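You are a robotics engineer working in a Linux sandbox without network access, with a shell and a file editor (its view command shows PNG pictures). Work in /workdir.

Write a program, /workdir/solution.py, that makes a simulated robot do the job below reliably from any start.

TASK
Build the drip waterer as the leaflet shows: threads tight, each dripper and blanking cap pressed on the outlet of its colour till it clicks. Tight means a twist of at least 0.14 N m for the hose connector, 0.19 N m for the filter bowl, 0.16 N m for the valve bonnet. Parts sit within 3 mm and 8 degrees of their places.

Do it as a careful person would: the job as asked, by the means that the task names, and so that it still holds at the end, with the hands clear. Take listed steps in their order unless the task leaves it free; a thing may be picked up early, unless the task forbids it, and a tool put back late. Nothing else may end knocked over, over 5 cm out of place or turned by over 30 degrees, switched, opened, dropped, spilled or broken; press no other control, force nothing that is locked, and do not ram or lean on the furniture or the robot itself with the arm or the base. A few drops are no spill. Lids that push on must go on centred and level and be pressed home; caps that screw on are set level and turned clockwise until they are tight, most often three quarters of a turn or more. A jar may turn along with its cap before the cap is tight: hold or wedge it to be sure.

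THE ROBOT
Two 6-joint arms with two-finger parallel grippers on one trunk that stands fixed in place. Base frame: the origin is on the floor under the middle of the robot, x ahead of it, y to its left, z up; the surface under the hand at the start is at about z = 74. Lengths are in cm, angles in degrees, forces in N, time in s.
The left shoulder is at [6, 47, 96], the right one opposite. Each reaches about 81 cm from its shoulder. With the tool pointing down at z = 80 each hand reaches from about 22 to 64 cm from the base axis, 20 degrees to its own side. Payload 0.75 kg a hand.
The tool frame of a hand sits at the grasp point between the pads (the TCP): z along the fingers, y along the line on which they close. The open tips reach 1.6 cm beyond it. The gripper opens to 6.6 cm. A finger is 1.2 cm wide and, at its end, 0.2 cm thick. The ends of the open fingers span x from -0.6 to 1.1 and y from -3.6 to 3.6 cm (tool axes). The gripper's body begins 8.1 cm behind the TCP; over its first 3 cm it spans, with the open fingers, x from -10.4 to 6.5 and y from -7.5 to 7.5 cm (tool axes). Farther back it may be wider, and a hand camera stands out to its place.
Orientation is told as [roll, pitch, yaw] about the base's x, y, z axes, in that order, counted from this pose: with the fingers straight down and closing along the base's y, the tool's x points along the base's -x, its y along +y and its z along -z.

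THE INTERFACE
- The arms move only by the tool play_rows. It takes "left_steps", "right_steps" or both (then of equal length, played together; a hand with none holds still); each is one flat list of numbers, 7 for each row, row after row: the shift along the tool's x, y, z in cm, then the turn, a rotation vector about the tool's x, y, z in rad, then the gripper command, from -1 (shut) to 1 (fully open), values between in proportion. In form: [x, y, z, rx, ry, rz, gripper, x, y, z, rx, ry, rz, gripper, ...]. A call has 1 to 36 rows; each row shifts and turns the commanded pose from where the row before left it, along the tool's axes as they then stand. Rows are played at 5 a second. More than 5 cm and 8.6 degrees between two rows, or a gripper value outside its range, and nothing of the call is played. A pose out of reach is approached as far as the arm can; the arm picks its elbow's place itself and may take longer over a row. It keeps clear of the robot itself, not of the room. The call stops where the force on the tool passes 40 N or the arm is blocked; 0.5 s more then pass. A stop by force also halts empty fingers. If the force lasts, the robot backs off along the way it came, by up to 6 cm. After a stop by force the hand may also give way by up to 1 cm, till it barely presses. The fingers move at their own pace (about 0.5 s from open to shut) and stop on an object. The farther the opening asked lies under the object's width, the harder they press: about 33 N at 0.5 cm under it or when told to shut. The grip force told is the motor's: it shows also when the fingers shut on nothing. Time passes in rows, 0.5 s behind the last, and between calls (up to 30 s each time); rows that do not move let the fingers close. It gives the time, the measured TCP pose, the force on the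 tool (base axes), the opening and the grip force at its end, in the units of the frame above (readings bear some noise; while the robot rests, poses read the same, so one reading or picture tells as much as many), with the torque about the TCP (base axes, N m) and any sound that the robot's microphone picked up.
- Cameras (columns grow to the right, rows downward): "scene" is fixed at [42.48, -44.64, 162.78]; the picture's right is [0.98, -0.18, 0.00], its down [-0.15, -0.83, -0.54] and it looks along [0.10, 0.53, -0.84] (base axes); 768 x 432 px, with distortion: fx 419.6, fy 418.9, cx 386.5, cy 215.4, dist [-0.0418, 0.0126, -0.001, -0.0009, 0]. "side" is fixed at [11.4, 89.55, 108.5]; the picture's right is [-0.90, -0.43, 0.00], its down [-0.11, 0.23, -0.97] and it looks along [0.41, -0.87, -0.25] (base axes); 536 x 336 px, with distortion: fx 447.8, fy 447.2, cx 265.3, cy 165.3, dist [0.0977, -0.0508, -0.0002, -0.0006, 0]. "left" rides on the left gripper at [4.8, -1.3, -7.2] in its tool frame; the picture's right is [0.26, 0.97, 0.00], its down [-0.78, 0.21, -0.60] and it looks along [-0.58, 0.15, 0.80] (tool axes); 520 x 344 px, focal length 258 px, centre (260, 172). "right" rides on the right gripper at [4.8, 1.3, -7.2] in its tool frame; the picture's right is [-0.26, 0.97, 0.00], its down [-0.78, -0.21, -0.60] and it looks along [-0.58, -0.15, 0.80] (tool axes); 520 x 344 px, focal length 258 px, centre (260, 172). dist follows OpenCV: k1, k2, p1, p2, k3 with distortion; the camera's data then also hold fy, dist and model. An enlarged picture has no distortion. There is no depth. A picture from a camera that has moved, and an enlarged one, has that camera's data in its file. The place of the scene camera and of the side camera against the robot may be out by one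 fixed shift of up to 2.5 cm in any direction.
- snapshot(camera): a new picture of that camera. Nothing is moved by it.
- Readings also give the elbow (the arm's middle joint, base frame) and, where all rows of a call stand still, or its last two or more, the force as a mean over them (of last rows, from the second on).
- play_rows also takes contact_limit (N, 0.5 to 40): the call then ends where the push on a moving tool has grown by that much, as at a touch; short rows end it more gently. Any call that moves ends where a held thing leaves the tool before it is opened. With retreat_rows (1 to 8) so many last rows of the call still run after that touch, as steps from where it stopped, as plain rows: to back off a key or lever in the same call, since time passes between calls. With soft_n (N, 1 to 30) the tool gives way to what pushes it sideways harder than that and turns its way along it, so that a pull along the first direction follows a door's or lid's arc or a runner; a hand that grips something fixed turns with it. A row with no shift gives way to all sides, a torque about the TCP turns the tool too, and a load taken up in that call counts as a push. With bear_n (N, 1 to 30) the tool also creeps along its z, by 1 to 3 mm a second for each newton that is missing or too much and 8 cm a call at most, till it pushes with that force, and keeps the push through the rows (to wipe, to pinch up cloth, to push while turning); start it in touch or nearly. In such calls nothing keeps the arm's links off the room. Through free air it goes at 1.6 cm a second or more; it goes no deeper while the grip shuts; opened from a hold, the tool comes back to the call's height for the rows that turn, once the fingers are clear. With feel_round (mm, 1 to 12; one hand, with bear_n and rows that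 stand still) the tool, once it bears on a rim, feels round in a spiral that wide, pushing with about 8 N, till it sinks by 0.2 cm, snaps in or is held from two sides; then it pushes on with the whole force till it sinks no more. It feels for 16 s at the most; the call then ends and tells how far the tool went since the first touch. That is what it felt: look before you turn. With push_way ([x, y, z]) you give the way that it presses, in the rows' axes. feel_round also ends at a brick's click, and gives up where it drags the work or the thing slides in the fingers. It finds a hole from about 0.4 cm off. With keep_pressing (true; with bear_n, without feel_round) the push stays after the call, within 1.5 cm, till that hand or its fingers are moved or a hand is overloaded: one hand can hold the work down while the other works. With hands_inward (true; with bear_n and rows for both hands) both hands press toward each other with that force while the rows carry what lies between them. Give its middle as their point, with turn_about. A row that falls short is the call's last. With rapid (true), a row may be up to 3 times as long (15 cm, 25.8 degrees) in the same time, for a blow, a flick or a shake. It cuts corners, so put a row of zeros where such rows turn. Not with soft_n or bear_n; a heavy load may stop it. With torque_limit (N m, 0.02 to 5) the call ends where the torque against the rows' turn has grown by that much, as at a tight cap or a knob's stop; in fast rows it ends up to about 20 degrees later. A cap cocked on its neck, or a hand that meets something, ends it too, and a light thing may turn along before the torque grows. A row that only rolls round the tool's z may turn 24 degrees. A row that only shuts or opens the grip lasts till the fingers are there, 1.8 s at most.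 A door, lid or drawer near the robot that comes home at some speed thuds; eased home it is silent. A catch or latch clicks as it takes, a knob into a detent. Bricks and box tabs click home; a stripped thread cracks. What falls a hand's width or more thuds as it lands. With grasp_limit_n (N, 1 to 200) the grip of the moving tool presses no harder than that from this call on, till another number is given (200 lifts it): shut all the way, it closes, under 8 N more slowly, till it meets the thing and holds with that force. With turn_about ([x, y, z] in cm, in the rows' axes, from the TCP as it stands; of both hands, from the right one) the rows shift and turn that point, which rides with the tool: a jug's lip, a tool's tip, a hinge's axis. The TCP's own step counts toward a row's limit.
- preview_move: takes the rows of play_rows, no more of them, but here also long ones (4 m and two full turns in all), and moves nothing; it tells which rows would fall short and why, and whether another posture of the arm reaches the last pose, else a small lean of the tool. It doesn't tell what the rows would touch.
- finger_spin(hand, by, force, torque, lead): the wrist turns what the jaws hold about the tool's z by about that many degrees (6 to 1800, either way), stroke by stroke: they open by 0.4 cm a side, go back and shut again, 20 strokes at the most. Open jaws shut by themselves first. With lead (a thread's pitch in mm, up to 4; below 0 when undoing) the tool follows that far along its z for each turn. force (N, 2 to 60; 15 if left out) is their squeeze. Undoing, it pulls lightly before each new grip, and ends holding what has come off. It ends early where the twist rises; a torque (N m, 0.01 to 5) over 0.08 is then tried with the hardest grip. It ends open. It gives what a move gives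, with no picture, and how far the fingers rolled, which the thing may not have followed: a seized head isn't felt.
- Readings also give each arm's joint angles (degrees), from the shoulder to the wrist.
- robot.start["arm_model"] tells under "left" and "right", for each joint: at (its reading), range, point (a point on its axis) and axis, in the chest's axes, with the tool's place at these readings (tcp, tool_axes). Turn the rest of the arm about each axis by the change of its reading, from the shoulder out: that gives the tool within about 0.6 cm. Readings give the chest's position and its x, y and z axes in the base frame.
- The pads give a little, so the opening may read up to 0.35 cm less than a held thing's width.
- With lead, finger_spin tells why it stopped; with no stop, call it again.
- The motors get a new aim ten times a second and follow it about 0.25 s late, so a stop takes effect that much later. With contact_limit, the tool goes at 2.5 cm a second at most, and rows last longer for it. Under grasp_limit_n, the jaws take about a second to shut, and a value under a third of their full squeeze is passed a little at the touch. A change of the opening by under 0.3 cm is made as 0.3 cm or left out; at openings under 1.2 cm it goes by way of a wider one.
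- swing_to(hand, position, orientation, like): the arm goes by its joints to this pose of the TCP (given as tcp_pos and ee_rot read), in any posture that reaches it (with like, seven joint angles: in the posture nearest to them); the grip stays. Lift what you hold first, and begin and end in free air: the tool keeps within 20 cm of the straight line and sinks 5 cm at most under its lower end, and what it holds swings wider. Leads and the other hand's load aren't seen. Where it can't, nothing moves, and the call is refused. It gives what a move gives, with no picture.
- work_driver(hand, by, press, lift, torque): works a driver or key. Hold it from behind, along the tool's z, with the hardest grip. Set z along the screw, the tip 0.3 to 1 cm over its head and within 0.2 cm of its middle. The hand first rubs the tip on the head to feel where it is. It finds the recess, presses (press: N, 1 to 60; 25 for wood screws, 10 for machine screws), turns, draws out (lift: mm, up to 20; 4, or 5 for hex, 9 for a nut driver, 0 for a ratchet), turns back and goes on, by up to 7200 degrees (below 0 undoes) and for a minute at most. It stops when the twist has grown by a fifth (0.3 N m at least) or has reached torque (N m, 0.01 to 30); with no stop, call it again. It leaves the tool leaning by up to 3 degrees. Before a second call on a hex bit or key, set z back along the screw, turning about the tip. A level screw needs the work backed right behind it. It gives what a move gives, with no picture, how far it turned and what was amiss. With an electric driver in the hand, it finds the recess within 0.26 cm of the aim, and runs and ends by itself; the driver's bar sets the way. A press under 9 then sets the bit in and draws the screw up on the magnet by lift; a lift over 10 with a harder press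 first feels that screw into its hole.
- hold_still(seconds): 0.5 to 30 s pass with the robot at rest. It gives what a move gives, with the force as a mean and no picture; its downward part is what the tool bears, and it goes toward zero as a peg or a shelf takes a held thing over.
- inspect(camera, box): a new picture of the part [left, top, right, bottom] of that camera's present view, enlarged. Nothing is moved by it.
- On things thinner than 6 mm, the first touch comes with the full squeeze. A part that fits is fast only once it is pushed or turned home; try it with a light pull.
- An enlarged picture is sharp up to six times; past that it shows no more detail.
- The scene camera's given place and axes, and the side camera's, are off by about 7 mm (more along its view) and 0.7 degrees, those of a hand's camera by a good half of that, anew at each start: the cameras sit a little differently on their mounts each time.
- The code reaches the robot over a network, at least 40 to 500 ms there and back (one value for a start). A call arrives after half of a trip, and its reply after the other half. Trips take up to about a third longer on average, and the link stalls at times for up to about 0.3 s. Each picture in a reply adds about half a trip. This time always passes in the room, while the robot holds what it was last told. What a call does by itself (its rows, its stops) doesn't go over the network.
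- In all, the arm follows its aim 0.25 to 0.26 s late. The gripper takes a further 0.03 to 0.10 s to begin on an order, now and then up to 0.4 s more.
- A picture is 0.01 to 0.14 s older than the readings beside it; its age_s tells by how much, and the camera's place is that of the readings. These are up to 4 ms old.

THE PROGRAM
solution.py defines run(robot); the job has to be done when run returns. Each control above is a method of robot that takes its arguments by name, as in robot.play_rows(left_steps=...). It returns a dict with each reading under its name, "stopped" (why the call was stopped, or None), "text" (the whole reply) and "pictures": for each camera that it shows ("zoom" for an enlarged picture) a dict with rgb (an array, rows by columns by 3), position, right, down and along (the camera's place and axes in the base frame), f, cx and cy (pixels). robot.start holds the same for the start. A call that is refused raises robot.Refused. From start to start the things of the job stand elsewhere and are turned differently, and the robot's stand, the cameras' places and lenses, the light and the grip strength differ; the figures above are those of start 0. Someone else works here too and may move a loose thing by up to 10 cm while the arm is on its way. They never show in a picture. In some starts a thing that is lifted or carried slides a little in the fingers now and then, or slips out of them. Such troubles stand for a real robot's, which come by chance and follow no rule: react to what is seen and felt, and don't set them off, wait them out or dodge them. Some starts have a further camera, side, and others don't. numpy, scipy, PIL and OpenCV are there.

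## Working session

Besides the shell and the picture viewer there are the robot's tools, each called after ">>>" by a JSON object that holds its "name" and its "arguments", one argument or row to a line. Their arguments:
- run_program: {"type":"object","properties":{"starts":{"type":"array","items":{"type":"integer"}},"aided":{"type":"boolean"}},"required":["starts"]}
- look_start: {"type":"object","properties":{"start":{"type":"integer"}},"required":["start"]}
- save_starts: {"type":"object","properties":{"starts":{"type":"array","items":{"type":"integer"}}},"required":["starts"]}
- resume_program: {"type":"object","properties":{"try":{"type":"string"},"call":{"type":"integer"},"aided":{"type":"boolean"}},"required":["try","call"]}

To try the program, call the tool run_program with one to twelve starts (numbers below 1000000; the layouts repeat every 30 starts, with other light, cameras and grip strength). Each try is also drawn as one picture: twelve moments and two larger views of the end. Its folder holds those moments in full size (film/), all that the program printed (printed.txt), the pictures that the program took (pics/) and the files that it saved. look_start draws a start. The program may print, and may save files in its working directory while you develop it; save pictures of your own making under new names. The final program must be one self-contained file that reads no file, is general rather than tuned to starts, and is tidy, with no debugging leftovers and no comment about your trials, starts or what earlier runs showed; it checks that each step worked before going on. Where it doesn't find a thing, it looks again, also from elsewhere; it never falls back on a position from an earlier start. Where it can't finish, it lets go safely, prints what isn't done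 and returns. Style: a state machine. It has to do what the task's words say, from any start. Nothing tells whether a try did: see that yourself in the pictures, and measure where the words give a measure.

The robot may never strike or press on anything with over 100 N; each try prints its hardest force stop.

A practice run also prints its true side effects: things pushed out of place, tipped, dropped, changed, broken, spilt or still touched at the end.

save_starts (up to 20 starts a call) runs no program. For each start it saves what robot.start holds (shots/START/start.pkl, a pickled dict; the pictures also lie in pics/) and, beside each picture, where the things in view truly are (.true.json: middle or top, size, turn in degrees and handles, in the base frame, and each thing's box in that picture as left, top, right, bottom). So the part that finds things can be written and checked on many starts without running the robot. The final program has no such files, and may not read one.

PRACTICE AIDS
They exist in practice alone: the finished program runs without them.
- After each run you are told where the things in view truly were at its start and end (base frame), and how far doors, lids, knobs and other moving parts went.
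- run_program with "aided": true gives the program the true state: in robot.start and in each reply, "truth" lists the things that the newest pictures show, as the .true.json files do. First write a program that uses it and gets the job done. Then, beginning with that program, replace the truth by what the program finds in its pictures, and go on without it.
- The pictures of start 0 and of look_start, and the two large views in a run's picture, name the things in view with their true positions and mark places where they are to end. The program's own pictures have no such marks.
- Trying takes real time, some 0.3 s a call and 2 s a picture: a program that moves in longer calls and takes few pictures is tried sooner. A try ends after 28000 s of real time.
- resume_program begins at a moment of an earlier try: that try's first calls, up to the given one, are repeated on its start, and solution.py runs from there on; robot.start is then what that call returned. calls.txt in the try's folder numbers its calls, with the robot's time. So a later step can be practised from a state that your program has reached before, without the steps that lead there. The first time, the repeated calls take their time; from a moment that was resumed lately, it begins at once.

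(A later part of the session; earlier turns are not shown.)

```bash
cd /workdir; cat src/h_job.py
```

```text
# ---------------------------------------------------------------- the job

class Step:
    """A step of the leaflet.

    The part's foot is free above the height clear, meets its seat at entry, and stops at rest."""

    def __init__(self, stage, kind, seat, clear, entry, rest, twist=None):
        self.stage, self.kind, self.seat, self.twist = stage, kind, np.array(seat, float), twist
        self.clear, self.entry, self.rest = clear, entry, rest
        self.clicks = kind in RIGHT_KINDS
        self.combing, self.fast, self.tries = 0.24 if self.clicks else 0.0, False, 0


def leaflet_steps(outlet_kinds):
    """The steps in their order; the twists are readings, which hold the wrist's friction too."""
    tap, filter_, valve = ((PORTS[name][0], 0, SEAT_Z) for name in ("tap", "filter", "valve"))
    steps = [Step(1, SCREEN, filter_, NECK_Z, NECK_Z, SEAT_Z),
             Step(2, BOWL, filter_, 11.0, NECK_Z, 6.7, twist=0.36),
             Step(3, PISTON, valve, NECK_Z, NECK_Z, SEAT_Z),
             Step(4, SPRING, np.add(valve, 2.4 * UP), 9.2, 9.2, 8.2),
             Step(5, BONNET, valve, 10.2, NECK_Z, 6.4, twist=0.32),
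             Step(6, CONNECTOR, tap, NECK_Z, NECK_Z, 6.4, twist=0.30)]
    steps += [Step(8 if kind is CAP else 7, kind, (*outlet, SEAT_Z), 6.8, 6.8, 5.8)
              for outlet, kind in zip(OUTLETS, outlet_kinds)]
    return sorted(steps, key=lambda step: step.stage)


# Views of the manifold: place along it, distance, then tilt, yaw and spin of the tool in degrees.
CALIBRATION_VIEWS = [(0, 38, 5, 0, 0), (-3, 30, 25, 20, 0), (0, 28, 0, 0, 70), (3, 28, 0, 0, 140), (0, 26, 20, -30, 40),
                     (-3, 24, -10, 0, 0), (0, 28, 20, 30, -50), (3, 30, 0, 0, -110), (0, 22, 10, 0, -20)]
# Views of an arm's part of the table: bearing from the middle of that part in degrees, reach, spin of the tool.
TABLE_VIEWS = [(0, 38, 0), (0, 54, 0), (0, 69, 0), (22, 62, 20), (22, 44, 20), (-22, 44, -20), (-22, 62, -20),
               (0, 74, 30), (0, 48, 60), (35, 55, 0), (-35, 55, 0)]
# Rounds of such views: distance, then added bearing and spin in degrees.
SURVEY_ROUNDS = [(34, 0, 0), (27, 11, 40), (30, -11, -40)]
# Close views of a part that may have fallen over: tilt, yaw and spin of the tool in degrees.
CLOSE_VIEWS = [(0, 0, 0), (25, 50, 0), (25, -50, 0), (0, 0, 130)]
# So far a part may sink home by itself where the fingers can't go deeper.
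LAST_DROP = 0.15
LOOSE_FIT = np.diag([1, 1, 1, 0.05, 0.05, 0.05]) ** 2


class GiveUp(Exception):
    """The job can't be finished."""


class Job:
    """The state machine: each state does one thing, checks it and names the next state."""

    def __init__(self, robot):
        self.robot, self.arms = robot, [Arm(robot, "left"), Arm(robot, "right")]
        self.calibration, self.room = Calibration(self.arms), Room()
        self.arm, self.steps, self.done, self.rings = None, None, [], [[] for _ in OUTLETS]
        self.part = self.step = self.spot = self.grip = self.place = self.pull_plan = None
        self.held = self.grasped = self.taken = self.pitches = None
        self.counts, self.lacking = collections.Counter(), []
        self.sighted = self.released = self.shaken = False

    def run(self):
        state = self.calibrate
        while state is not None:
            try:
                self.count("states", 600, "too many attempts")
                state = state()
            except Dropped:
                state = self.after_drop
            except (Obstructed, self.robot.Refused):
                state = self.after_bump
            except GiveUp as reason:
                state = self.give_up(reason)

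    # ------------------------------------------------------------ helpers

    def count(self, what, limit, reason):
        self.counts[what] += 1
        if self.counts[what] > limit:
            raise GiveUp(reason)
        return self.counts[what] - 1

    def use(self, arm):
        """Gives the table to this arm."""
        other = self.arms[arm is self.arms[0]]
        if self.arm is not arm:
            self.arm = other
            other.park()
        self.arm = arm
        return arm

    def arm_for(self, kind):
        return self.arms[kind in RIGHT_KINDS]

    def view(self, target, distance, tilt=0, yaw=0, spin=0):
        """A picture of the target from a new viewpoint, or None where the arm can't get there."""
        pose = viewpoint(self.arm, np.asarray(target, float), distance, tilt * DEG, yaw * DEG, spin * DEG)
        if pose is None:
            return None
        self.arm.opening = FULL_OPENING
        self.arm.travel(pose)
        return self.arm.photograph()

    def enlarged(self, picture, kind, middle):
        """An enlarged picture of a part with its middle at this point of the camera's frame."""
        return self.arm.photograph(picture.box(middle, kind.height / 2 + kind.radius + 1))

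    def sharp(self, picture, kind, pose):
        """The picture that a part near this pose in the camera's frame is best measured in, with what may hide it."""
        hulls = self.room.hulls_near(apply(picture.pose, pose[:3, 3]))
        if kind is SPRING:
            picture = self.enlarged(picture, kind, apply(pose, kind.height / 2 * UP))
        return picture.behind([apply(inverse(picture.pose), hull) for hull in hulls])

    def see_resting(self, picture, kind, pose, spread):
        return fit_resting(self.sharp(picture, kind, inverse(picture.pose) @ pose), kind, pose, spread)

    def see_manifold(self, picture, added=()):
        """Measures the manifold near its last place; tells whether it is there."""
        guess, covariance = self.calibration.expect(self.arm)
        mounted = self.room.mounted_cylinders(added)
        for search in (False, True)[int(np.trace(covariance[:3, :3]) > 0.3 ** 2):]:
            start = search_manifold(picture, guess, covariance + 0.02 * LOOSE_FIT, mounted) if search else None
            pose, information, matched, expected = fit_manifold([picture], guess, LOOSE_FIT, mounted, start)
            if matched > (max(0.42 * expected, 25) if search else max(0.3 * expected, 10)):
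                self.calibration.add(self.arm, pose, information)
                self.room.manifold = self.calibration.manifold
                picture.pose = self.arm.pose @ self.arm.camera
                for ring, colours in zip(self.rings, ring_colours(picture, pose, mounted)):
                    ring += list(colours)
                return True
        return False

    def find_manifold(self):
        """Looks for the manifold from high above, with no idea of where it stands."""
        for x, y, yaw in [(52, 11, 25), (60, 11, 0), (44, 11, 25), (52, 22, 10), (52, 0, 40)]:
            picture = self.view((x, y, TABLE), 46, 5, yaw)
            place = spot_manifold(picture) if picture else None
            for turned in (0, np.pi) if place else ():
                pose = on_table(place[0], place[1], place[2] + turned)
                self.calibration.relocate(pose, 2.0 if self.room.manifold is None else 1.0, 4 * DEG)
                if self.see_manifold(picture):
                    return
        raise GiveUp("the manifold can't be found")

    def measure_manifold(self, views):
        """Looks at the manifold from these viewpoints, and searches for it where it has gone."""
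        misses = 0
        for along, distance, *angles in views:
            picture = self.view(apply(self.room.manifold, (along + 2 - 4 * self.arm.sign, -1, 4)), distance, *angles)
            misses = 0 if picture is None or self.see_manifold(picture) else misses + 1
            if misses == 2:
                self.find_manifold()

    def see_seated(self, picture, above=0.0):
        """Measures the manifold, and how far the part stands off its seat; None where it isn't there."""
        step = self.step
        self.calibration.relocate(self.room.manifold, 0.4, 1.2 * DEG)
        self.see_manifold(picture, [(step.kind, step.seat)])
        seat = self.room.manifold @ frame(None, step.seat)
        seen, support = self.see_resting(picture, step.kind, shifted(seat, above * UP), 0.4 + above / 2)
        return (inverse(seat) @ seen)[:3, 3] if support > 0.42 else None

    def see_held(self):
        """Measures the part in the fingers, and the manifold under it; tells whether the part is there."""
        picture, kind = self.arm.photograph(), self.part.kind
        if self.arm.width < kind.radius:
            raise Dropped("the fingers are empty")
        self.grasped, pose, support = fit_held(self.sharp(picture, kind, self.held), kind, self.grasped, self.taken)
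        if support > 0.45:
            self.held = pose
        else:
            self.room.upset.add(kind)
        picture.hide(apply(self.held, kind.hull()), 0.01)
        if self.step is not None and self.see_manifold(picture):
            self.sighted = True
        return support > 0.45

    def foot(self):
        """The foot of the held part in the manifold's frame."""
        return (inverse(self.room.manifold) @ self.arm.pose @ self.arm.camera @ self.held)[:3, 3]

    def hover(self):
        """The tool's pose straight over its grip, with the tips just above the part."""
        pose = self.place @ self.grip
        top = apply(self.place, self.part.kind.hull())[:, 2].max()
        return shifted(pose, (top + 0.7 - apply(pose, FINGER[:2])[:, 2].min()) * UP)

    def holding(self, position, yaw):
        """The tool's pose that has the held part upright at the position."""
        return frame(rot_z(yaw), position) @ inverse(self.arm.camera @ self.held)

    def let_go(self, lift=4.0):
        self.arm.unload()
        self.arm.set_fingers(self.arm.width + 0.9)
        self.held = None
        self.arm.lift(lift)

    def plan_freeing(self, part, shunned=()):
        """Plans to move a part, or else a neighbour that keeps the fingers from it; tells whether that can be done."""
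        self.count("moves", 25, "there is no room to take the " + part.kind.name)
        plan = plan_move(self.arm_for(part.kind), self.room, part, shunned)
        alone = plan or plan_move(self.arm_for(part.kind), self.room.only(part), part, shunned)
        if alone and not plan:
            points = apply(alone.place @ alone.grip, gripper_points(round(2 * part.kind.radius + 1.4, 1)))
            shunned = [*shunned, *points[points[:, 2] < TABLE + 8]]
            gaps = {other: self.room.only(other).clearance(points) for other in self.room.loose if other is not part}
            for other in sorted(gaps, key=gaps.get):
                if gaps[other] < 1.3 and not plan:
                    plan = plan_move(self.arm_for(other.kind), self.room, other, shunned)
        if plan:
            self.step, (self.part, self.grip, self.place, self.spot, self.pitches) = None, plan
        return bool(plan)

    # ------------------------------------------------------------ states

    def calibrate(self):
        """Finds the manifold, and by it the errors of both arms and their cameras; reads the rings."""
        for arm in self.arms[::-1]:
            self.use(arm)
            if self.room.manifold is None:
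                self.find_manifold()
            self.measure_manifold(CALIBRATION_VIEWS)
        self.steps = leaflet_steps(outlet_kinds(self.rings))
        return self.choose

    def missing(self, kinds):
        return [kind for kind in kinds if sum(step.kind is kind for step in self.steps)
                > sum(part.kind is kind for part in self.room.loose)]

    def survey(self):
        """Looks over the table for the parts whose places aren't known, each time from other places."""
        self.count("surveys", 20, "parts can't be found")
        distance, swerve, twirl = SURVEY_ROUNDS[self.counts["vain surveys"] % len(SURVEY_ROUNDS)]
        for arm, kinds in zip(self.arms, (LEFT_KINDS, RIGHT_KINDS)):
            for bearing, reach, spin in TABLE_VIEWS:
                if self.missing(kinds):
                    self.use(arm)
                    way = rot_z(((bearing + swerve) * arm.sign + (-8 if arm.sign > 0 else 33)) * DEG)[:, 0]
                    picture = self.view((*(arm.shoulder + reach * way)[:2], TABLE), distance, 0, 0, spin + twirl)
                    if picture is not None:
                        self.room.update(TableView(picture, self.room))
        self.lacking = self.missing(LEFT_KINDS + RIGHT_KINDS)
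        self.room.upset.update(self.lacking)
        if self.lacking:
            self.count("vain surveys", 5, "the %s can't be found" % self.lacking[0].name)
        return self.choose

    def examine(self):
        """Looks closely from several sides whether a part is there, and whether it stands, lies or stands on its head."""
        part, pictures = self.part, []
        self.use(self.arm_for(part.kind))
        for angles in CLOSE_VIEWS:
            picture = self.view(part.middle, 20, *angles)
            if picture is not None:
                pictures.append(self.enlarged(picture, part.kind, apply(inverse(picture.pose), part.middle)))
        pose, support = fit_posture(pictures, part) if pictures else (None, 0.0)
        if support > 0.55:
            part.pose, part.examined = pose, True
        else:
            self.room.doubt(part)
        return self.choose

    def choose(self):
        """Decides what is to be done next."""
        if not self.steps:
            return self.finish
        if self.released:
            return self.recheck
        if self.shaken:
            return self.reopen
        self.part = next((part for part in self.room.loose if part.kind in self.room.upset and not part.examined), None)
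        if self.part is not None:
            return self.examine
        due = [step.kind for step in self.steps if step.stage == self.steps[0].stage]
        if (any(kind not in self.lacking for kind in self.missing(LEFT_KINDS + RIGHT_KINDS))
                or not any(part.kind in due for part in self.room.loose)):
            return self.survey
        seats = [step.seat for step in self.steps]
        if reach_lacking(self.room.manifold, self.arms, seats) > (0.9 if self.counts["pulls"] < 4 else 1.8):
            self.pull_plan = plan_pull(self.arms, self.room, seats)
            if self.pull_plan is None:
                raise GiveUp("the manifold is out of reach")
            blocking = in_the_way(self.room, self.pull_plan[-1])
            if not blocking:
                return self.pull
            swept = np.vstack([apply(pose, BORDER_POINTS[::2]) for pose in self.pull_plan[-1]])
            return self.approach if any(self.plan_freeing(part, swept) for part in blocking) else self.pull
        options, self.spot, self.pitches = [], None, [0.0]
        for step, part in itertools.product(self.steps, self.room.loose):
            if step.stage == self.steps[0].stage and part.kind is step.kind and part.upright:
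                cost, grip, place = plan_transfer(self.arm_for(part.kind), self.room, part,
                                                  apply(self.room.manifold, step.seat), step.clear - step.rest + 3)
< truncated lines 294-325 >
...sink_to(pose[2, 3])
        arm.set_fingers(0, FULL_SQUEEZE)
        start = arm.pose[:3, 3]
        with contextlib.suppress(Dropped, Obstructed):
            arm.drag(shift / np.ceil(norm(shift) / LONGEST_PULL))
        gone = int(np.clip(round((arm.pose[:3, 3] - start) @ unit(shift)), 0, len(sweep) - 1))
        arm.set_fingers(opening)
        self.room.manifold = sweep[gone]
        return self.relocate

    def relocate(self):
        """Measures the manifold anew after it has moved, and forgets the parts that it may have touched."""
        self.calibration.relocate(self.room.manifold, 1.2, 5 * DEG)
        self.measure_manifold(CALIBRATION_VIEWS[0::4])
        self.room.forget([part for part in self.room.loose
                          if plate_distance(self.room.manifold, part.middle) < part.kind.radius + 0.6])
        return self.choose

    def approach(self):
        """Looks at the part and its neighbours from above, comes over it and looks again."""
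        arm, part, kind = self.use(self.arm_for(self.part.kind)), self.part, self.part.kind
        yaw = (0, 25, -25)[self.count(("approaches", kind), 24, "the " + kind.name + " can't be taken") % 3]
        picture = self.view(part.middle, 23, 0, yaw)
        if picture and any(norm(other.middle - part.middle) < 14 for other in self.room.update(TableView(picture, self.room))):
            return self.choose
        self.place[:3, 3] = part.pose[:3, 3]
        arm.opening = 2 * kind.radius + 1.4
        arm.travel(self.hover())
        seen, support = self.see_resting(arm.photograph(), kind, self.place, 0.35)
        if support < 0.4:
            self.room.doubt(part)
            return self.choose
        if support < 0.6 and not part.examined:
            self.room.upset.add(kind)
            return self.choose
        seen[2, 3] = self.place[2, 3] + np.clip(seen[2, 3] - self.place[2, 3], -0.3, 0.3)
        self.place = seen if part.lying else frame(self.place[:3, :3], seen[:3, 3])
        return self.take

    def take(self):
        """Grips the part and lifts it."""
        arm, kind = self.arm, self.part.kind
        arm.settle(self.hover(), across=0.08)
        if not arm.sink_to((self.place @ self.grip)[2, 3]):
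            arm.lift(0.2)
        arm.set_fingers(0, kind.squeeze)
        if abs(arm.width - 2 * kind.radius) > 0.45:
            arm.set_fingers(max(arm.width, 2 * kind.radius) + 1.4)
            self.room.doubt(self.part)
            return self.choose
        self.room.loose.remove(self.part)
        held = inverse(arm.pose) @ self.place
        axis = unit(held[:3, 2] * (1, 0, 1))
        held = frame(np.transpose([np.cross((0, 1, 0), axis), (0, 1, 0), axis]), held[:3, 3] * (1, 0, 1))
        self.held = self.grasped = self.taken = inverse(arm.camera) @ held
        arm.lift(2.5)
        return self.set_down if self.step is None else self.carry

    def set_down(self):
        """Stands the held part on a free spot of the table."""
        arm, part, self.step = self.arm, self.part, None
        self.see_held()
        spots = [*([] if self.spot is None else [self.spot]), *free_spots(arm, self.room, part),
                 np.append(part.middle[:2], TABLE)]
        for pitch, held, spot in itertools.product(self.pitches, (self.held, self.taken), spots):
            place = landing(arm, self.room, part, spot, pitch, inverse(arm.camera @ held))
            if place is not None:
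                break
        else:
            raise GiveUp("there is no room to set down the " + part.kind.name)
        self.held = self.grasped = held
        arm.travel(shifted(place @ inverse(arm.camera @ held), 2.5 * UP))
        self.see_held()
        goal = place @ inverse(arm.camera @ self.held)
        arm.settle(shifted(goal, 1.0 * UP), across=0.4)
        arm.sink_to(goal[2, 3] - 0.05)
        part.pose, part.moved, part.examined = part.kind.resting(arm.pose @ arm.camera @ self.held), True, False
        self.room.loose.append(part)
        self.let_go()
        return self.choose

    def carry(self):
        """Brings the held part over its seat."""
        arm, step = self.arm, self.step
        self.count(("carries", step), 6, "the " + step.kind.name + " can't be brought to its place")
        seat = apply(self.room.manifold, (*step.seat[:2], step.rest + LAST_DROP))
        place = stance(arm, self.room, seat, inverse(arm.camera @ self.held), arm.width + 0.7,
                       step.clear - step.rest + 3)[1]
        if place is None:
            return self.set_down
        self.place = place
        arm.travel(self.holding(seat + (step.clear - step.rest + 1.5) * UP, heading(place[:, 0])))
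        self.calibration.relocate(self.room.manifold, 0.15, 0.4 * DEG)
        self.sighted = False
        return self.align

    def align(self):
        """Sets the part's foot just over its seat, by eye; a snug part starts where the combing begins."""
        arm, step = self.arm, self.step
        outward = self.room.manifold[:3, :3].T @ rot_z(arm.bearing(arm.pose[:3, 3]))[:, 0]
        aim = np.append(step.seat[:2], step.clear + 0.7) - 0.75 * step.combing * outward
        for attempt in range(5):
            if not self.see_held():
                return self.set_down
            if not self.sighted:
                return self.look_wider
            goal = self.holding(apply(self.room.manifold, aim), heading(self.place[:, 0]))
            miss = self.foot() - aim
            if attempt and norm(miss[:2]) < 0.08 + 0.015 * attempt + 0.25 * step.kind.allowance and abs(miss[2]) < 0.3:
                break
            lowest = shifted(goal, (step.rest + LAST_DROP - aim[2]) * UP)
            room = self.room.clearance(apply(lowest, gripper_points(round(arm.width, 1))))
            if room < self.room.margin - 0.2 or arm.joints_for(goal)[2] < AIM_LOW[2] + 8 * DEG:
                return self.set_down
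            arm.settle(goal, (arm.camera @ self.held)[:3, 3], across=0.07, tries=5)
        return self.insert

    def look_wider(self):
        """Looks for the manifold from higher up; where it has gone, sets the part down and searches."""
        self.count("lost", 8, "the manifold can't be seen")
        for _ in range(2):
            self.arm.lift(4.5)
            self.see_held()
            if self.sighted:
                return self.align
        self.set_down()
        return self.relocate

    def insert(self):
        """Lowers the part lightly onto its seat and checks that it went in."""
        arm, step = self.arm, self.step
        arm.snapped = False
        floor = arm.pose[2, 3] - self.foot()[2]
        if step.clear > step.entry:
            arm.sink_to(floor + step.entry + 0.35)
        inside = max(step.entry - 0.27 - step.kind.allowance, step.rest + 0.15)
        if step.combing:
            arm.comb((arm.camera @ self.held)[:3, 3], TABLE + inside, step.combing)
        else:
            arm.feel_down(floor + max(inside - 0.3, step.rest - 0.1))
        if self.foot()[2] < inside:
            arm.sink_to(floor + step.rest)
        self.see_held()
        askew = angle_between((arm.pose @ arm.camera @ self.held)[:3, 2], UP) > 9 * DEG
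        if (askew or self.foot()[2] > step.rest + 0.35 + step.kind.allowance) and not arm.snapped:
            tries = self.count(("inserts", step), 8, "the " + step.kind.name + " doesn't go in")
            step.combing = min(0.24 + 0.04 * tries, 0.36)
            arm.lift(step.clear + 1.2 - self.foot()[2])
            return self.align
        self.released, step.fast = True, arm.snapped if step.clicks else not step.twist
        self.let_go(step.kind.height - step.kind.tips + 1)
        return self.check if step.fast else self.press if step.clicks else self.screw

    def press(self):
        """Presses the part down with the finger tips till it clicks."""
        arm, step, kind = self.arm, self.step, self.step.kind
        step.tries += 1
        axes = self.place[:3, :3] @ self.grip[:3, :3]
        corner = np.array([0.45 if angle_between(axes[:, 2], -UP) > 4 * DEG else 0.0, 0.0, TIP])
        touch = frame(axes, apply(self.room.manifold, step.seat) + (kind.levels[2] + 0.1) * UP - axes @ corner)
        hover = shifted(touch, (kind.height - kind.levels[2] + 0.7) * UP)
        arm.set_fingers(0.9 if kind is CAP else 1.2, 10)
        arm.settle(hover, corner, across=0.07, tries=6)
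        arm.sink_to(touch[2, 3] + 0.3)
        with contextlib.suppress(Dropped, Obstructed):
            arm.feel_down(touch[2, 3] - 0.15)
            arm.press_home(corner)
        step.fast = arm.snapped
        arm.unload()
        arm.lift(hover[2, 3] + 0.8 - arm.pose[2, 3])
        return self.check

    def screw(self):
        """Turns the part clockwise, stroke by stroke, till it is tight."""
        arm, step, kind = self.arm, self.step, self.step.kind
        strokes = plan_strokes(arm, self.room, apply(self.room.manifold, step.seat), kind)
        step.tries += 1
        if strokes is None:
            raise GiveUp("the " + kind.name + " can't be turned")
        seated, first, last = strokes
        opening, slack, turned = 2 * kind.radius + 0.6, step.rest - step.seat[2], 0.0
        arm.opening = opening + 0.3
        hover = shifted(seated, (slack + kind.height - kind.tips + 0.7) * UP)
        arm.swing(shifted(hover, 1.5 * UP))
        arm.settle(hover, across=0.06)
        while turned < 4.6 * 2 * np.pi:
            arm.sink_to(seated[2, 3] + slack * max(1 - turned / (6 * np.pi), 0))
            arm.set_fingers(0, FULL_SQUEEZE)
            if abs(arm.width - 2 * kind.radius) > 0.45:
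                arm.set_fingers(max(opening, arm.width + 0.6))
                break
            begin, stroke = arm.joints[5], last - arm.joints[5]
            free = arm.push(-slack * stroke / (6 * np.pi) * UP, roll=stroke, roll_step=8 * DEG, torque_limit=0.17)
            step.fast = (not free or arm.twist > 0.6 * step.twist) and self.tighten(last + 6 * DEG)
            turned += arm.joints[5] - begin
            arm.set_fingers(opening)
            if step.fast:
                break
            arm.push((0, 0, 0), roll=first - arm.aim[5])
        arm.lift(kind.height - kind.tips + 1)
        return self.check

    def tighten(self, last):
        """Turns on in small steps while the twist keeps up; tells whether the part is tight."""
        arm, low, high = self.arm, 0, 0
        while arm.joints[5] < last and low < 4 and high < 2:
            high = high + (arm.twist > self.step.twist) if arm.twist > 0.8 * self.step.twist else 0
            low = low + 1 if arm.twist < 0.45 * self.step.twist else 0
            if high < 2:
                arm.push((0, 0, 0), roll=(0.7 if high else 3) * DEG)
        return high == 2

    def check(self):
        """Looks whether the part is home on its seat."""
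        seen = self.see_seated(self.arm.photograph())
        return self.tick_off if self.step.fast and seen is not None and norm(seen) < 0.45 else self.recheck

    def recheck(self):
        """Looks at the seat from above; goes on with the part where it is there, else searches for it."""
        arm, step, kind = self.use(self.arm_for(self.step.kind)), self.step, self.step.kind
        slack = 0.0 if step.fast else step.rest - step.seat[2]
        for yaw in (0, 30, -30):
            picture = self.view(apply(self.room.manifold, step.seat + kind.height / 2 * UP), 18, 10, yaw)
            seen = None if picture is None else self.see_seated(picture, slack / 2)
            if seen is not None and norm(seen[:2]) < 0.45:
                break
        else:
            if step.fast and step.tries:
                return self.tick_off
            self.released, step.fast, self.shaken = False, False, True
            self.room.upset.add(kind)
            return self.choose
        if step.twist and seen[2] > 0.35:
            step.fast = False
        if step.fast or step.tries >= 4:
            return self.tick_off
        self.place[:3, 3] = apply(self.room.manifold, step.seat)
        arm.travel(shifted(self.place @ self.grip, (kind.height + 2) * UP))
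        return self.press if step.clicks else self.screw

    def tick_off(self):
        """Closes the step."""
        if not self.step.fast:
            print("Not done: the %s is on its seat, but not fast." % self.step.kind.name)
        self.room.mounted.append((self.step.kind, self.step.seat))
        self.steps.remove(self.step)
        self.done.append(self.step)
        self.released, self.shaken, self.room.margin = False, False, USUAL_MARGIN
        return self.choose

    def reopen(self):
        """After a mishap, has the last step checked again where its part only stands loose on its seat."""
        self.shaken = False
        if self.done and not (self.done[-1].clicks or self.done[-1].twist):
            self.step, self.released = self.done.pop(), True
            self.steps.insert(0, self.step)
            self.room.mounted.pop()
        return self.choose

    def after_drop(self):
        """Looks round where the part has slipped out; where that was over its seat, it may be on it."""
        self.count("drops", 8, "parts keep slipping from the fingers")
        arm, step, below = self.arm, self.step, np.append(self.arm.pose[:2, 3], TABLE)
        held, self.held, self.shaken = self.held, None, True
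        arm.rise()
        if held is not None:
            self.room.upset.add(self.part.kind)
            if step is not None and norm((apply(self.room.manifold, step.seat) - below)[:2]) < 3:
                self.released, step.fast = True, not (step.clicks or step.twist)
            for yaw in (0, 45, -45):
                picture = self.view(below, 30, 0, yaw) if self.missing([self.part.kind]) else None
                if picture is not None:
                    self.room.update(TableView(picture, self.room))
        return self.choose

    def after_bump(self):
        """Backs off from whatever stopped the arm."""
        self.count("bumps", 10, "the arm keeps being stopped")
        self.shaken = True
        if self.held is None:
            self.arm.set_fingers(max(self.arm.opening, self.arm.width + 0.6))
        self.arm.rise()
        if self.held is not None:
            return self.set_down
        return self.calibrate if self.steps is None else self.relocate

    def finish(self):
        """Takes the hands clear."""
        for arm in self.arms:
            arm.park()

    def give_up(self, reason):
        """Lets go safely and tells what isn't done."""
        print("Not finished: %s. Not done: %s." % (
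            reason, ", ".join(step.kind.name for step in self.steps) if self.steps else "all steps"))
        with contextlib.suppress(Dropped, Obstructed, GiveUp, self.robot.Refused):
            if self.held is not None:
                self.set_down()
            self.arm.set_fingers(max(self.arm.opening, self.arm.width + 0.6))
            self.finish()


def run(robot):
    Job(robot).run()
```

```bash
cd /workdir; cat src/e_arm.py; cat dev/harness.py dev/trace.py dev/resume.py dev/odd.sh
```

```text
# ---------------------------------------------------------------- the arms

UPPER_ARM, FOREARM, HAND = np.array([5.955, 0.0, 30.0]), 30.0, 19.98
JOINT_LOW = np.array([-165, -95, 30, -100, 8, -168]) * DEG
JOINT_HIGH = np.array([165, 69.6, 165, 100, 120, 168]) * DEG
AIM_LOW = np.array([-174.5, -103.5, 14, -180, -104.5, -174.5]) * DEG
AIM_HIGH = np.array([174.5, 69.9, 177.5, 180, 125.5, 174.5]) * DEG
FULL_OPENING, FULL_SQUEEZE = 6.6, 200
TRAVEL_Z, COMB_PITCH = TABLE + 19, 0.11
STIFFNESS = np.array([250, 500, 330, 120, 160, 60]) / DEG
BACK_OFF = np.array([0.6, -2.8, -1.5, 0.8, 1.8, 1.0]) * DEG
# Corners of a finger in the tool's frame; y counts outward from its pad.
FINGER = np.array([(0.5, 0, 1.6), (-0.4, 0, 1.6), (0.5, 0.25, 1.6), (1.5, 0.35, -2.5), (1.6, 2.6, -2.5),
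                   (-1, 0.2, -4), (-1, 4, -4), (1.5, 0.5, -5.5), (1.5, 4, -5.5), (-3, 0.4, -7.5), (-3, 4, -7.5)])


def chain(shoulder, q):
    """The tool's pose, and a point and the axis of each joint."""
    r1 = rot_z(q[0])
    r2 = r1 @ rot_y(q[1])
    r3 = r2 @ rot_y(q[2])
    r4 = r3 @ rot_z(q[3])
    r5 = r4 @ rot_y(q[4])
    elbow = shoulder + r2 @ UPPER_ARM
    wrist = elbow + FOREARM * r3[:, 2]
    return (frame(r5 @ rot_z(q[5]), wrist + HAND * r5[:, 2]),
            np.array([shoulder, shoulder, elbow, wrist, wrist, wrist]),
            np.array([r1[:, 2], r1[:, 1], r1[:, 1], r3[:, 2], r4[:, 1], r5[:, 2]]))


def forward(shoulder, q):
    return chain(shoulder, q)[0]


def rows_between(shoulder, path):
    """The tool's shift and turn from each set of joint angles to the next."""
    poses = [forward(shoulder, q) for q in path]
    return np.array([pose_step(inverse(a) @ b) for a, b in zip(poses, poses[1:])])


def backward(shoulder, pose):
    """The elbow-up joint angles for a tool pose; the arm is stretched where it falls short."""
    wrist = pose[:3, 3] - HAND * pose[:3, 2] - shoulder
    upper, crook = norm(UPPER_ARM), np.arctan2(UPPER_ARM[0], UPPER_ARM[2])
    bend = np.arccos(np.clip((wrist @ wrist - upper ** 2 - FOREARM ** 2) / (2 * upper * FOREARM), -1, 1))
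    lean = np.arctan2(norm(wrist[:2]), wrist[2]) - np.arctan2(FOREARM * np.sin(bend), upper + FOREARM * np.cos(bend))
    m = (rot_z(heading(wrist)) @ rot_y(lean + bend)).T @ pose[:3, :3]
    return np.array([heading(wrist), lean - crook, bend + crook, np.arctan2(m[1, 2], m[0, 2]),
                     np.arccos(np.clip(m[2, 2], -1, 1)), np.arctan2(m[2, 1], -m[2, 0])])


def tool_pose(position, yaw, tilt=0.0, spin=0.0):
    """Fingers down, leaning by tilt so that they point toward yaw, then spun about their axis."""
    return frame(rot_z(yaw) @ rot_y(-tilt) @ rot_z(spin) @ TOOL_DOWN, position)


def usual_lag(q, way):
    """How far friction and weight keep the joints behind their aims after a move that way."""
    load = 5.4 * np.sin(q[1] + 0.2) + 4.1 * np.sin(q[1] + q[2])
    rising = np.array([0.17, 1.3 - 0.18 * load, 0.5, 0.1, 0.25, 0.25])
    falling = np.array([-0.17, -0.2 - 0.26 * load, -0.5, -0.1, -0.35, -0.25])
    return np.where(way > 0, rising, falling) * DEG


def deflection(shoulder, q, force):
    """How far the joints' aims have to lead for the tool to exert the force."""
    pose, points, axes = chain(shoulder, q)
    return np.cross(axes, pose[:3, 3] - points) @ force / STIFFNESS


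class Dropped(Exception):
    """The held thing has left the fingers."""


class Obstructed(Exception):
    """A move was stopped by force, or fell short."""


class Arm:
    """One arm.  Its poses are true ones: the readings corrected by the joint offsets found for it."""

    def __init__(self, robot, side):
        start = robot.start
        self.robot, self.side = robot, side
        self.sign = 1 if side == "left" else -1
        self.shoulder = np.array(start["chest position"]) + start["arm_model"][side]["point"][1]
        self.base, self.offsets, self.mount = self.shoulder, np.zeros(6), np.eye(4)
        self.opening, self.squeeze, self.snapped = FULL_OPENING, FULL_SQUEEZE, False
        self.update(start)
        self.camera_place = inverse(self.reading) @ Picture(start["pictures"][side]).pose
        self.resume(0.75 * DEG)

    def update(self, reply):
        angles = Rotation.from_euler("xyz", reply[self.side + "_ee_rot"], degrees=True)
        self.reading = frame(angles.as_matrix() @ TOOL_DOWN, reply[self.side + "_tcp_pos"])
        self.joints = backward(self.shoulder, self.reading)
        self.width = reply[self.side + "_grip_width"]
        self.force = np.array(reply[self.side + "_force"])
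        self.twist = reply[self.side + "_ft_torque"][2]
        self.reply = reply

    @property
    def pose(self):
        return forward(self.base, self.joints + self.offsets)

    @property
    def camera(self):
        """The hand camera's pose in the tool's frame."""
        return self.camera_place @ self.mount

    def joints_for(self, pose):
        return backward(self.base, pose) - self.offsets

    def reaches(self, pose):
        q = self.joints_for(pose)
        return bool(np.all((q > JOINT_LOW) & (q < JOINT_HIGH)))

    def bearing(self, position):
        return heading(np.asarray(position)[:2] - self.shoulder[:2])

    def raised(self, pose, level):
        """The pose lifted to the level, and drawn in as far as the arm needs to reach it there."""
        pose = shifted(pose, max(level - pose[2, 3], 0) * UP)
        inward = unit((self.shoulder - pose[:3, 3]) * (1, 1, 0))
        for _ in range(80):
            if self.joints_for(pose)[2] > JOINT_LOW[2]:
                break
            pose = shifted(pose, 0.25 * inward)
        return pose

    def column(self, pose):
        """Joint angles from the pose up to the height of travel."""
        levels = np.linspace(pose[2, 3], max(TRAVEL_Z, pose[2, 3]), int(max(TRAVEL_Z - pose[2, 3], 0) / 1.7) + 2)
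        return [self.joints_for(self.raised(pose, level)) for level in levels]

    def play(self, aims, **options):
        """Plays one row for each set of joint aims; tells whether it got through without meeting a given limit."""
        grip, aims = 2 * self.opening / FULL_OPENING - 1, np.clip(aims, AIM_LOW, AIM_HIGH)
        for first in range(0, len(aims), 36):
            path = [self.aim] + list(aims[first:first + 36])
            rows = np.ravel([[*step, grip] for step in rows_between(self.shoulder, path)]).tolist()
            self.update(self.robot.play_rows(**{self.side + "_steps": rows}, grasp_limit_n=self.squeeze, **options))
            self.listen(self.reply)
            stop = self.reply["stopped"] or ("out of reach" if "out of reach" in self.reply["text"] else None)
            if stop:
                self.resume()
                if "torque grew" in stop:
                    return False
                raise (Dropped if "left the tool" in stop else Obstructed)(stop)
            self.aim, self.lag = path[-1], path[-1] - self.joints
        return True

    def listen(self, reply):
        self.snapped |= "snap" in reply["text"] or "click" in reply["text"]

    def resume(self, sag=0.0):
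        """Takes up the aim again after the robot has ended or steered a move by itself."""
        self.aim = self.joints - (0, sag, 0, 0, 0, 0)
        self.lag, self.way = self.aim - self.joints, np.zeros(6)

    def follow(self, path):
        """Moves through the joint angles of the path, with the aims leading by the joints' friction."""
        lag, last, way, aims = self.aim - self.joints, self.joints, self.way.copy(), []
        ahead = list(path[1:]) + [path[-1]]
        for q, following in zip(path, ahead):
            change = following - last
            turned = (np.abs(change) > 0.25 * DEG) & (np.sign(change) != way)
            way = np.where(turned, np.sign(change), way)
            lag = np.where(turned, usual_lag(q, way), lag + usual_lag(q, way) - usual_lag(last, way))
            aims.append(q + lag)
            last = q
        self.way = way
        self.play(self.divided(aims))

    def divided(self, aims):
        """The aims, with more put between those that lie too far apart for one row."""
        rows, last = [], self.aim
        for aim in np.clip(aims, AIM_LOW, AIM_HIGH):
            for count in itertools.count(1):
                between = [last + (aim - last) * k / count for k in range(count + 1)]
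                steps = rows_between(self.shoulder, between)
                if np.all(np.linalg.norm(steps.reshape(-1, 2, 3), axis=2) < (4.6, 8.2 * DEG)):
                    break
            rows += between[1:]
            last = aim
        return rows

    def swing(self, goal):
        """Moves joint by joint to the pose, easing in and out, and no lower than both ends."""
        change, floor = self.joints_for(goal) - self.joints, min(goal[2, 3], self.pose[2, 3])
        rows = max(norm(goal[:3, 3] - self.pose[:3, 3]) / 3.0, np.abs(change / (1, 1, 1, 1, 1, 1.3)).max() / (5.5 * DEG))
        shares = np.linspace(0, 1, int(rows) + 3)[1:]
        path = [self.joints + share * change for share in 0.5 * shares + 0.25 * (1 - np.cos(np.pi * shares))]
        poses = [forward(self.base, q + self.offsets) for q in path]
        self.way = np.zeros(6)
        self.follow([q if pose[2, 3] > floor - 1 else self.joints_for(self.raised(pose, floor - 1))
                     for q, pose in zip(path, poses)])
        doubt = self.joints + usual_lag(self.joints, change) - self.aim
        self.aim = self.aim + np.where(np.abs(change) > 4 * DEG, doubt - np.clip(doubt, -0.3 * DEG, 0.3 * DEG), 0)

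    def rise(self):
        if self.pose[2, 3] < TRAVEL_Z - 2:
            self.follow(self.column(self.pose)[1:])

    def travel(self, goal):
        """Moves to the pose over everything that stands on the table."""
        self.rise()
        self.swing(self.raised(goal, TRAVEL_Z))
        if goal[2, 3] < TRAVEL_Z:
            self.follow(self.column(goal)[-2::-1])

    def park(self):
        self.travel(tool_pose((25, 37 * self.sign, 108), 0))

    def slide(self, *goals):
        """Moves along straight lines through the poses."""
        start, poses = self.pose, []
        for goal in goals:
            shift, twist = goal[:3, 3] - start[:3, 3], turn_vector(goal[:3, :3] @ start[:3, :3].T)
            count = int(max(norm(shift) / 1.5, norm(twist) / (5 * DEG))) + 1
            poses += [frame(turn(twist * k / count) @ start[:3, :3], start[:3, 3] + shift * k / count)
                      for k in range(1, count + 1)]
            start = goal
        self.follow([self.joints_for(pose) for pose in poses])

    def lift(self, height):
        goal, self.way = self.raised(self.pose, self.pose[2, 3] + height), np.zeros(6)
        self.slide(goal)
        for _ in range(3):
            if self.pose[2, 3] < goal[2, 3] - 0.3:
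                self.push((goal - self.pose)[:3, 3], 0.5)

    def unload(self):
        """Stops pushing on whatever the tool touches, without lifting off it."""
        self.ease(self.joints + (usual_lag(self.joints, 1) + usual_lag(self.joints, -1)) / 2 + (0, 0.4 * DEG, 0, 0, 0, 0))

    def miss(self, goal, point):
        """The shift and turn (base axes) that a point of the tool still lacks."""
        pose = self.pose
        return np.concatenate([apply(goal, point) - apply(pose, point), turn_vector(goal[:3, :3] @ pose[:3, :3].T)])

    def push(self, shift, step=0.3, roll=0.0, roll_step=20 * DEG, **options):
        """Shifts the aim along a straight line, as it stands: friction and contact forces stay as they are."""
        pose, count = self.pose, int(max(norm(shift) / step, abs(roll) / roll_step)) + 1
        lag = self.aim - self.joints
        aims = [self.joints_for(shifted(pose, np.multiply(shift, k / count))) + lag for k in range(1, count + 1)]
        return self.play([aim + (0, 0, 0, 0, 0, roll * (k + 1) / count) for k, aim in enumerate(aims)], **options)

    def sink_to(self, level):
        """Lowers the tool to the level; tells whether it got there."""
        self.push((level - self.pose[2, 3] + 0.1) * UP, 0.45)
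        for _ in range(3):
            if self.pose[2, 3] > level + 0.08:
                self.push(max(level - self.pose[2, 3], -0.25) * UP)
        return self.pose[2, 3] < level + 0.12

    def feel_down(self, level):
        """Lowers the tool in small steps to the level, or till it rests lightly on something."""
        aimed = self.pose[2, 3]
        while level + 0.05 < self.pose[2, 3] < aimed + 0.3:
            aimed -= 0.17
            self.push(-0.17 * UP)

    def press_home(self, point):
        """Presses down ever harder till there is a click, and keeps the point from straying."""
        start = apply(self.pose, point)
        for _ in range(16):
            if not self.snapped:
                astray = (apply(self.pose, point) - start) * (1, 1, 0)
                self.bear(-unit(astray) * min(30 * norm(astray), 4) - (4.5 if self.force[2] < 29 else 0) * UP)
        if not self.snapped:
            self.bear(-14 * UP)

    def bear(self, force):
        """Adds to the force that the tool exerts on what it touches."""
        self.ease(self.aim + deflection(self.shoulder, self.joints, np.asarray(force, float)))

    def ease(self, aim):
        self.play(self.divided([self.aim + (aim - self.aim) * share for share in (0.35, 0.7, 1, 1, 1)]))

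    def drag(self, shift):
        """Pulls what the fingers hold across the table."""
        start, way = self.pose[:3, 3], unit(shift)
        self.unload()
        self.bear(12 * way + 14 * UP)
        for _ in range(int(norm(shift)) + 6):
            gone = self.pose[:3, 3] - start
            if gone @ way > norm(shift) - 0.3:
                break
            astray = gone - (gone @ way) * way
            self.push(min(1.8, norm(shift) - gone @ way) * way - np.clip(0.6 * astray, -0.7, 0.7), 0.5)
        self.unload()

    def settle(self, goal, point=(0, 0, 0), across=0.05, height=0.2, tries=8):
        """Brings a point of the tool to where the goal puts it, coming from above each time.

        The joints stick and slip, so each try backs off and comes in from the same side."""
        limits = np.array([across, across, height, 0.6 * DEG, 0.6 * DEG, 2 * DEG])
        target, self.way = self.joints_for(goal), -np.sign(BACK_OFF)
        lag = usual_lag(target, self.way)
        for attempt in range(tries):
            self.play(self.divided([target + lag + share * BACK_OFF for share in (1, 1, 0.7, 0.45, 0.25, 0.1, 0, 0, 0)]))
            miss = self.miss(goal, point) / limits
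            if max(norm(miss[:2]), abs(miss[2]), norm(miss[3:5]) / 1.5) < 1 + 0.15 * attempt:
                break
            lag = lag + np.clip(target - self.joints, -DEG, DEG) * (1.0, 0.7, 0.5)[min(attempt, 2)]

    def comb(self, point, level, width):
        """Rests a point lightly on what is under it, and combs outward till it sinks below the level.

        The wrist does the sweeping, as it has the least friction."""
        pose, pivots, axes = chain(self.base, self.joints + self.offsets)
        place, used = apply(pose, point), np.eye(6)[[1, 3, 4]]
        rates, out = used @ np.cross(axes, place - pivots), unit((place - self.shoulder) * (1, 1, 0))
        outward, sideways = np.linalg.solve(rates.T, np.transpose([out, np.cross(UP, out)])).T @ used
        start = self.aim + used[0] * (level - 0.25 - place[2]) / rates[0, 2]
        self.ease(start)
        for sweep in range(int(np.ceil(2 * width / COMB_PITCH))):
            if apply(self.pose, point)[2] > level:
                self.play([start + outward * COMB_PITCH * (sweep + t) + sideways * (width + 0.08) * np.sin(2 * np.pi * t)
                           for t in np.arange(1, 11) / 10])

    def set_fingers(self, opening, squeeze=None):
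        self.opening = float(np.clip(opening, 0, FULL_OPENING))
        self.squeeze = squeeze or self.squeeze
        self.play([self.aim] * 2)

    def photograph(self, box=None):
        """A picture of the hand's camera, or of a part of its view, with the fingers masked."""
        self.play([self.aim])
        if box is None:
            reply, name = self.robot.snapshot(camera=self.side), self.side
        else:
            reply, name = self.robot.inspect(camera=self.side, box=box), "zoom"
        picture = Picture(reply["pictures"][name])
        self.listen(reply)
        self.reading = picture.pose @ inverse(self.camera_place)
        self.joints = backward(self.shoulder, self.reading)
        picture.pose = self.pose @ self.camera
        for side in (-1, 1):
            corners = (FINGER + (0, self.width / 2, 0)) * (1, side, 1)
            picture.hide(apply(inverse(self.camera), corners), 0.02)
        return picture

# ================================================================ DEV HARNESS
import pickle, time, traceback
np.set_printoptions(precision=2, suppress=True, linewidth=220)
LOG = []
def note(tag, **kw): LOG.append(dict(kind='note', tag=tag, n=SPY.count, **kw))
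def extra(r): return [l for l in r['text'].split('\n') if not l.startswith(('left_','right_','chest','time','left joints','right joints'))]
class Spy:
    def __init__(s, robot):
        s.r = robot; s.start = robot.start; s.Refused = robot.Refused; s.count = 0; s.truth = robot.start.get('truth'); s.tag=''; s.time=0
    def __getattr__(s, name):
        f = getattr(s.r, name)
        def call(**kw):
            r = f(**kw); s.count += 1; s.time=r.get('time_s',s.time)
            if r.get('truth'): s.truth = r['truth']
            pics = {k: {**p, 'rgb': cv2.imencode('.png', np.ascontiguousarray(p['rgb']))[1]} for k, p in (r.get('pictures') or {}).items()}
            LOG.append(dict(kind=name, n=s.count, tag=s.tag, kw={k: v for k, v in kw.items()}, r={k: v for k, v in r.items() if k != 'pictures'}, pics=pics))
            return r
        return call
def manT(truth):
    m = [t for t in truth if t['name'] == 'drip manifold'][0]
    return on_table(m['centre'][0], m['centre'][1], m['yaw'] * DEG)
def thing(name, truth=None):
    return [t for t in (truth or SPY.truth) if t['name'] == name]
def zoom_on(cam, X, half, tag):
    c = cams()[cam]; d = np.array(X, float) - c['position']; z = d @ c['along']
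    u = c['cx'] + c['f'] * (d @ c['right']) / z; v = c['cy'] + c['f'] * (d @ c['down']) / z; h = half * c['f'] / z
    H, W = c['rgb'].shape[:2]; u = np.clip(u, h * 1.6, W - h * 1.6); v = np.clip(v, h, H - h)
    SPY.tag = tag; r = SPY.inspect(camera=cam, box=[int(u - 1.6 * h), int(v - h), int(u + 1.6 * h), int(v + h)]); SPY.tag = ''
    return r
def run(robot):
    global SPY
    SPY = Spy(robot)
    try: main(SPY)
    except Exception: traceback.print_exc()
    finally:
        b = pickle.dumps(LOG); M = 35000000
        for k in range(0, len(b), M): open('log.pkl' + ('.%d' % (k // M) if k else ''), 'wb').write(b[k:k + M])
import base64, zlib, io
class _P(pickle.Pickler):
    def persistent_id(s, o):
        if o is SPY: return 'spy'
        if isinstance(o, Kind): return 'kind:' + o.name
        if isinstance(o, type) and globals().get(o.__name__) is o and o.__module__ == Spy.__module__: return o.__name__
class _U(pickle.Unpickler):
    def persistent_load(s, i): return SPY if i == 'spy' else [k for k in LEFT_KINDS + RIGHT_KINDS if k.name == i[5:]][0] if i.startswith('kind:') else globals()[i]
def checkpoint(tag, obj):
    b = io.BytesIO(); _P(b).dump(obj); LOG.append(dict(kind='check', tag=tag, n=SPY.count, blob=base64.b64encode(zlib.compress(b.getvalue())).decode(), truth=SPY.truth, cams=cams()))
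def cams(): return globals().get('CAMS') or {k: {**p, 'rgb': np.zeros(p['rgb'].shape[:2] + (0,))} for k, p in SPY.start['pictures'].items()}
def restore():
    SPY.count = RESUME['n']; SPY.truth = pickle.loads(RESUME['truth']); globals()['CAMS'] = pickle.loads(RESUME['cams'])
    return _U(io.BytesIO(zlib.decompress(base64.b64decode(RESUME['blob'])))).load()
# ---- tracing
def _where(job, name):
    ts = [t for t in (SPY.truth or []) if t['name'] == name]
    return ts
def P(*a):
    with open('trace.txt', 'a') as f: print('%4d %3d' % (SPY.time, SPY.count), *a, file=f)
    if str(a[0]) in ('!!', 'LYING'): print('%d' % SPY.count, ' '.join(map(str, a))[:110], flush=True)
def _wrap_state(name):
    f = getattr(Job, name)
    def g(self):
        SPY.tag = name + ' ' + (self.part.kind.name if self.part else ''); SPY.job = self
        if name in CHECK: checkpoint(SPY.tag, (self, name))
        try: nxt = f(self)
        except (Dropped, Obstructed, GiveUp, SPY.Refused) as e: P('!!', SPY.tag, type(e).__name__, str(e)[:110]); raise
        info = ''
        if name == 'choose' and nxt.__name__ == 'approach': info = '%s -> %s tilt %d az %d at %s' % (self.part.kind.name, 'seat' if self.step else self.spot[:2], angle_between(self.grip[:3, 2], -UP) / DEG + .5, wrap(heading(self.place[:, 0]) - self.arm_for(self.part.kind).bearing(self.place[:3, 3])) / DEG, self.place[:2, 3])
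        if name == 'take' and self.held is not None: info = 'w %.2f held-plan %s' % (self.arm.width, (self.grip @ self.arm.camera @ self.held)[:3, 3])
        if name in ('align', 'insert') and self.held is not None and self.step: H = self.grip @ self.arm.camera @ self.held; info = 'foot %s inhand %s %s F %s' % (self.foot() - np.append(self.step.seat[:2], self.step.rest), H[:3, 3], (H[:2, 2] / DEG).round(1), self.arm.force.round())
        if name == 'calibrate': SAY.append([s.kind.name[:3] for s in sorted(self.steps[6:], key=lambda s: (-s.seat[1], s.seat[0]))])
        if name in ('relocate', 'calibrate'): info = 'M %s %.1f lack %.1f' % (self.room.manifold[:2, 3], heading(self.room.manifold[:, 0]) / DEG, reach_lacking(self.room.manifold, self.arms, [s.seat for s in self.steps]))
        P(name, '>', nxt.__name__ if nxt else None, info, *SAY); SAY.clear()
        if STOP(self, name): return None
        return nxt
    g.__name__ = name; setattr(Job, name, g)
SAY = []; CHECK = ('choose', 'align', 'insert', 'press', 'screw', 'check', 'after_drop', 'after_bump'); STOP = lambda job, name: False
for _n in 'calibrate survey examine look_again choose pull relocate approach take set_down carry align look_wider insert press screw check recheck reopen after_drop after_bump finish'.split() + globals().get('MORE_STATES', []):
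    if hasattr(Job, _n): _wrap_state(_n)
_photo = Arm.photograph
def _photograph(self, box=None):
    p = _photo(self, box); note('pose', side=self.side, pose=self.pose, cam=self.camera, w=self.width, M=SPY.job.room.manifold, mounted=[(k.name, s) for k, s in SPY.job.room.mounted]); return p
Arm.photograph = _photograph
_fit = fit_part
def fit_part(picture, kind, guess, modes):
    T, s = _fit(picture, kind, guess, modes)
    if not globals().get('_QUIET'): note('fit', kind_=kind.name, guess=guess, modes=modes, T=T, s=s, cam=picture.pose); SAY.append('s%.2f' % s)
    return T, s
_fm = fit_manifold
def fit_manifold(*a, **k):
    r = _fm(*a, **k); SAY.append('m%d/%d' % r[2:]); return r
_settle = Arm.settle
def _st(self, goal, point=(0, 0, 0), **k):
    n = SPY.count; _settle(self, goal, point, **k); SAY.append('set%d:%.2f' % (SPY.count - n, norm(self.miss(goal, point)[:2])))
Arm.settle = _st
_bear = Arm.bear
def _b(self, f):
    try: _bear(self, f)
    finally: SAY.append('F%d/%d%s' % (self.force[2], norm(self.force[:2]), '*' * self.snapped))
Arm.bear = _b
_comb = Arm.comb
def _c(self, point, level, width):
    n = SPY.count; f0 = SPY.job.foot() - SPY.job.step.seat; _comb(self, point, level, width); f1 = SPY.job.foot() - SPY.job.step.seat
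    R = rot_z(heading(SPY.job.room.manifold[:, 0]) - self.bearing(self.pose[:3, 3])); SAY.append('comb%d %s>%s' % (SPY.count - n - 1, R @ f0, R @ f1))
Arm.comb = _c
_push = Arm.push
def _p(self, *a, **k):
    r = _push(self, *a, **k)
    if k.get('roll', 0) > 0: SAY.append('%s%.2f' % ('|' if 'torque_limit' in k else '', self.twist) + ('' if r else '!'))
    return r
Arm.push = _p
_ss = Job.see_seated
def _s2(self, *a):
    r = _ss(self, *a); SAY.append('seen %s' % r); return r
Job.see_seated = _s2
_upd = Room.update
def _u(self, view):
    n = len(SAY); r = _upd(self, view); del SAY[n:]
    SAY.extend('%s%s@%d,%d:%.2f' % ('+' if p in self.loose else '-', p.kind.name.replace('dripper', '').split()[-1], *p.middle[:2], p.score) for p in r); SAY.append('/'); return r
Room.update = _u
_parts = TableView.parts
def _pp(self):
    globals()['_QUIET'] = True
    try: return _parts(self)
    finally: globals()['_QUIET'] = False
TableView.parts = _pp
_fp = fit_posture
def fit_posture(pictures, part):
    globals()['_QUIET'] = True
    try: T, s = _fp(pictures, part)
    finally: globals()['_QUIET'] = False
    SAY.append('%s %d views s%.2f tilt %d h%d at %s truth %s' % (part.kind.name, len(pictures), s, angle_between(T[:3, 2], UP) / DEG + .5, heading(T[:, 2]) / DEG, apply(T, part.kind.height / 2 * UP), [(t['centre'], t['tilt']) for t in (SPY.truth or []) if t['name'] == part.kind.name]))
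    note('posture', kind_=part.kind.name, pose=part.pose, T=T, s=s); return T, s
def main(robot):
    if 'RESUME' in globals():
        job, name = restore(); job.arm.update({**job.arm.reply}); state = getattr(job, name); job.calibrate, first = (lambda: (job.__dict__.pop('calibrate'), state)[1]), 0
        SPY.job = job; job.run()
    else: job = SPY.job = Job(robot); job.run()
    print('left:', len(job.steps), {k: v for k, v in job.counts.items() if isinstance(k, str)})
import sys,pickle,glob
log=pickle.loads(b''.join(open(f,'rb').read() for f in sorted(glob.glob(f'/workdir/runs/{sys.argv[1]}/log.pkl*'))));cs=[e for e in log if e['kind']=='check']
if len(sys.argv)<3: print([(i,e['tag'],e['n']) for i,e in enumerate(cs)]);sys.exit()
e=cs[int(sys.argv[2])] if sys.argv[2].lstrip('-').isdigit() else [e for e in cs if e['tag']==sys.argv[2]][-1]
open('/workdir/tmp/resume.py','w').write('RESUME = '+repr(dict(n=e['n'],blob=e['blob'],truth=pickle.dumps(e['truth']),cams=pickle.dumps(e['cams'])))+'\n');print(e['tag'],'call',e['n'])
#!/bin/bash
# odd.sh RUN3: unusual transitions
cd /workdir/runs; for d in $1_start*; do echo "$d: $(grep -E '!!|insert > align|> recheck|> look_wider|align > set_down|carry > set_down|take > choose|approach > choose|> examine|look_again|reopen >|pull > relocate +set[0-9]+:[0-9.]+ m[0-9/]+$' $d/trace.txt | awk '{printf "%s:%s%s%s ", $2,$3,$4,$5}')"; done
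```

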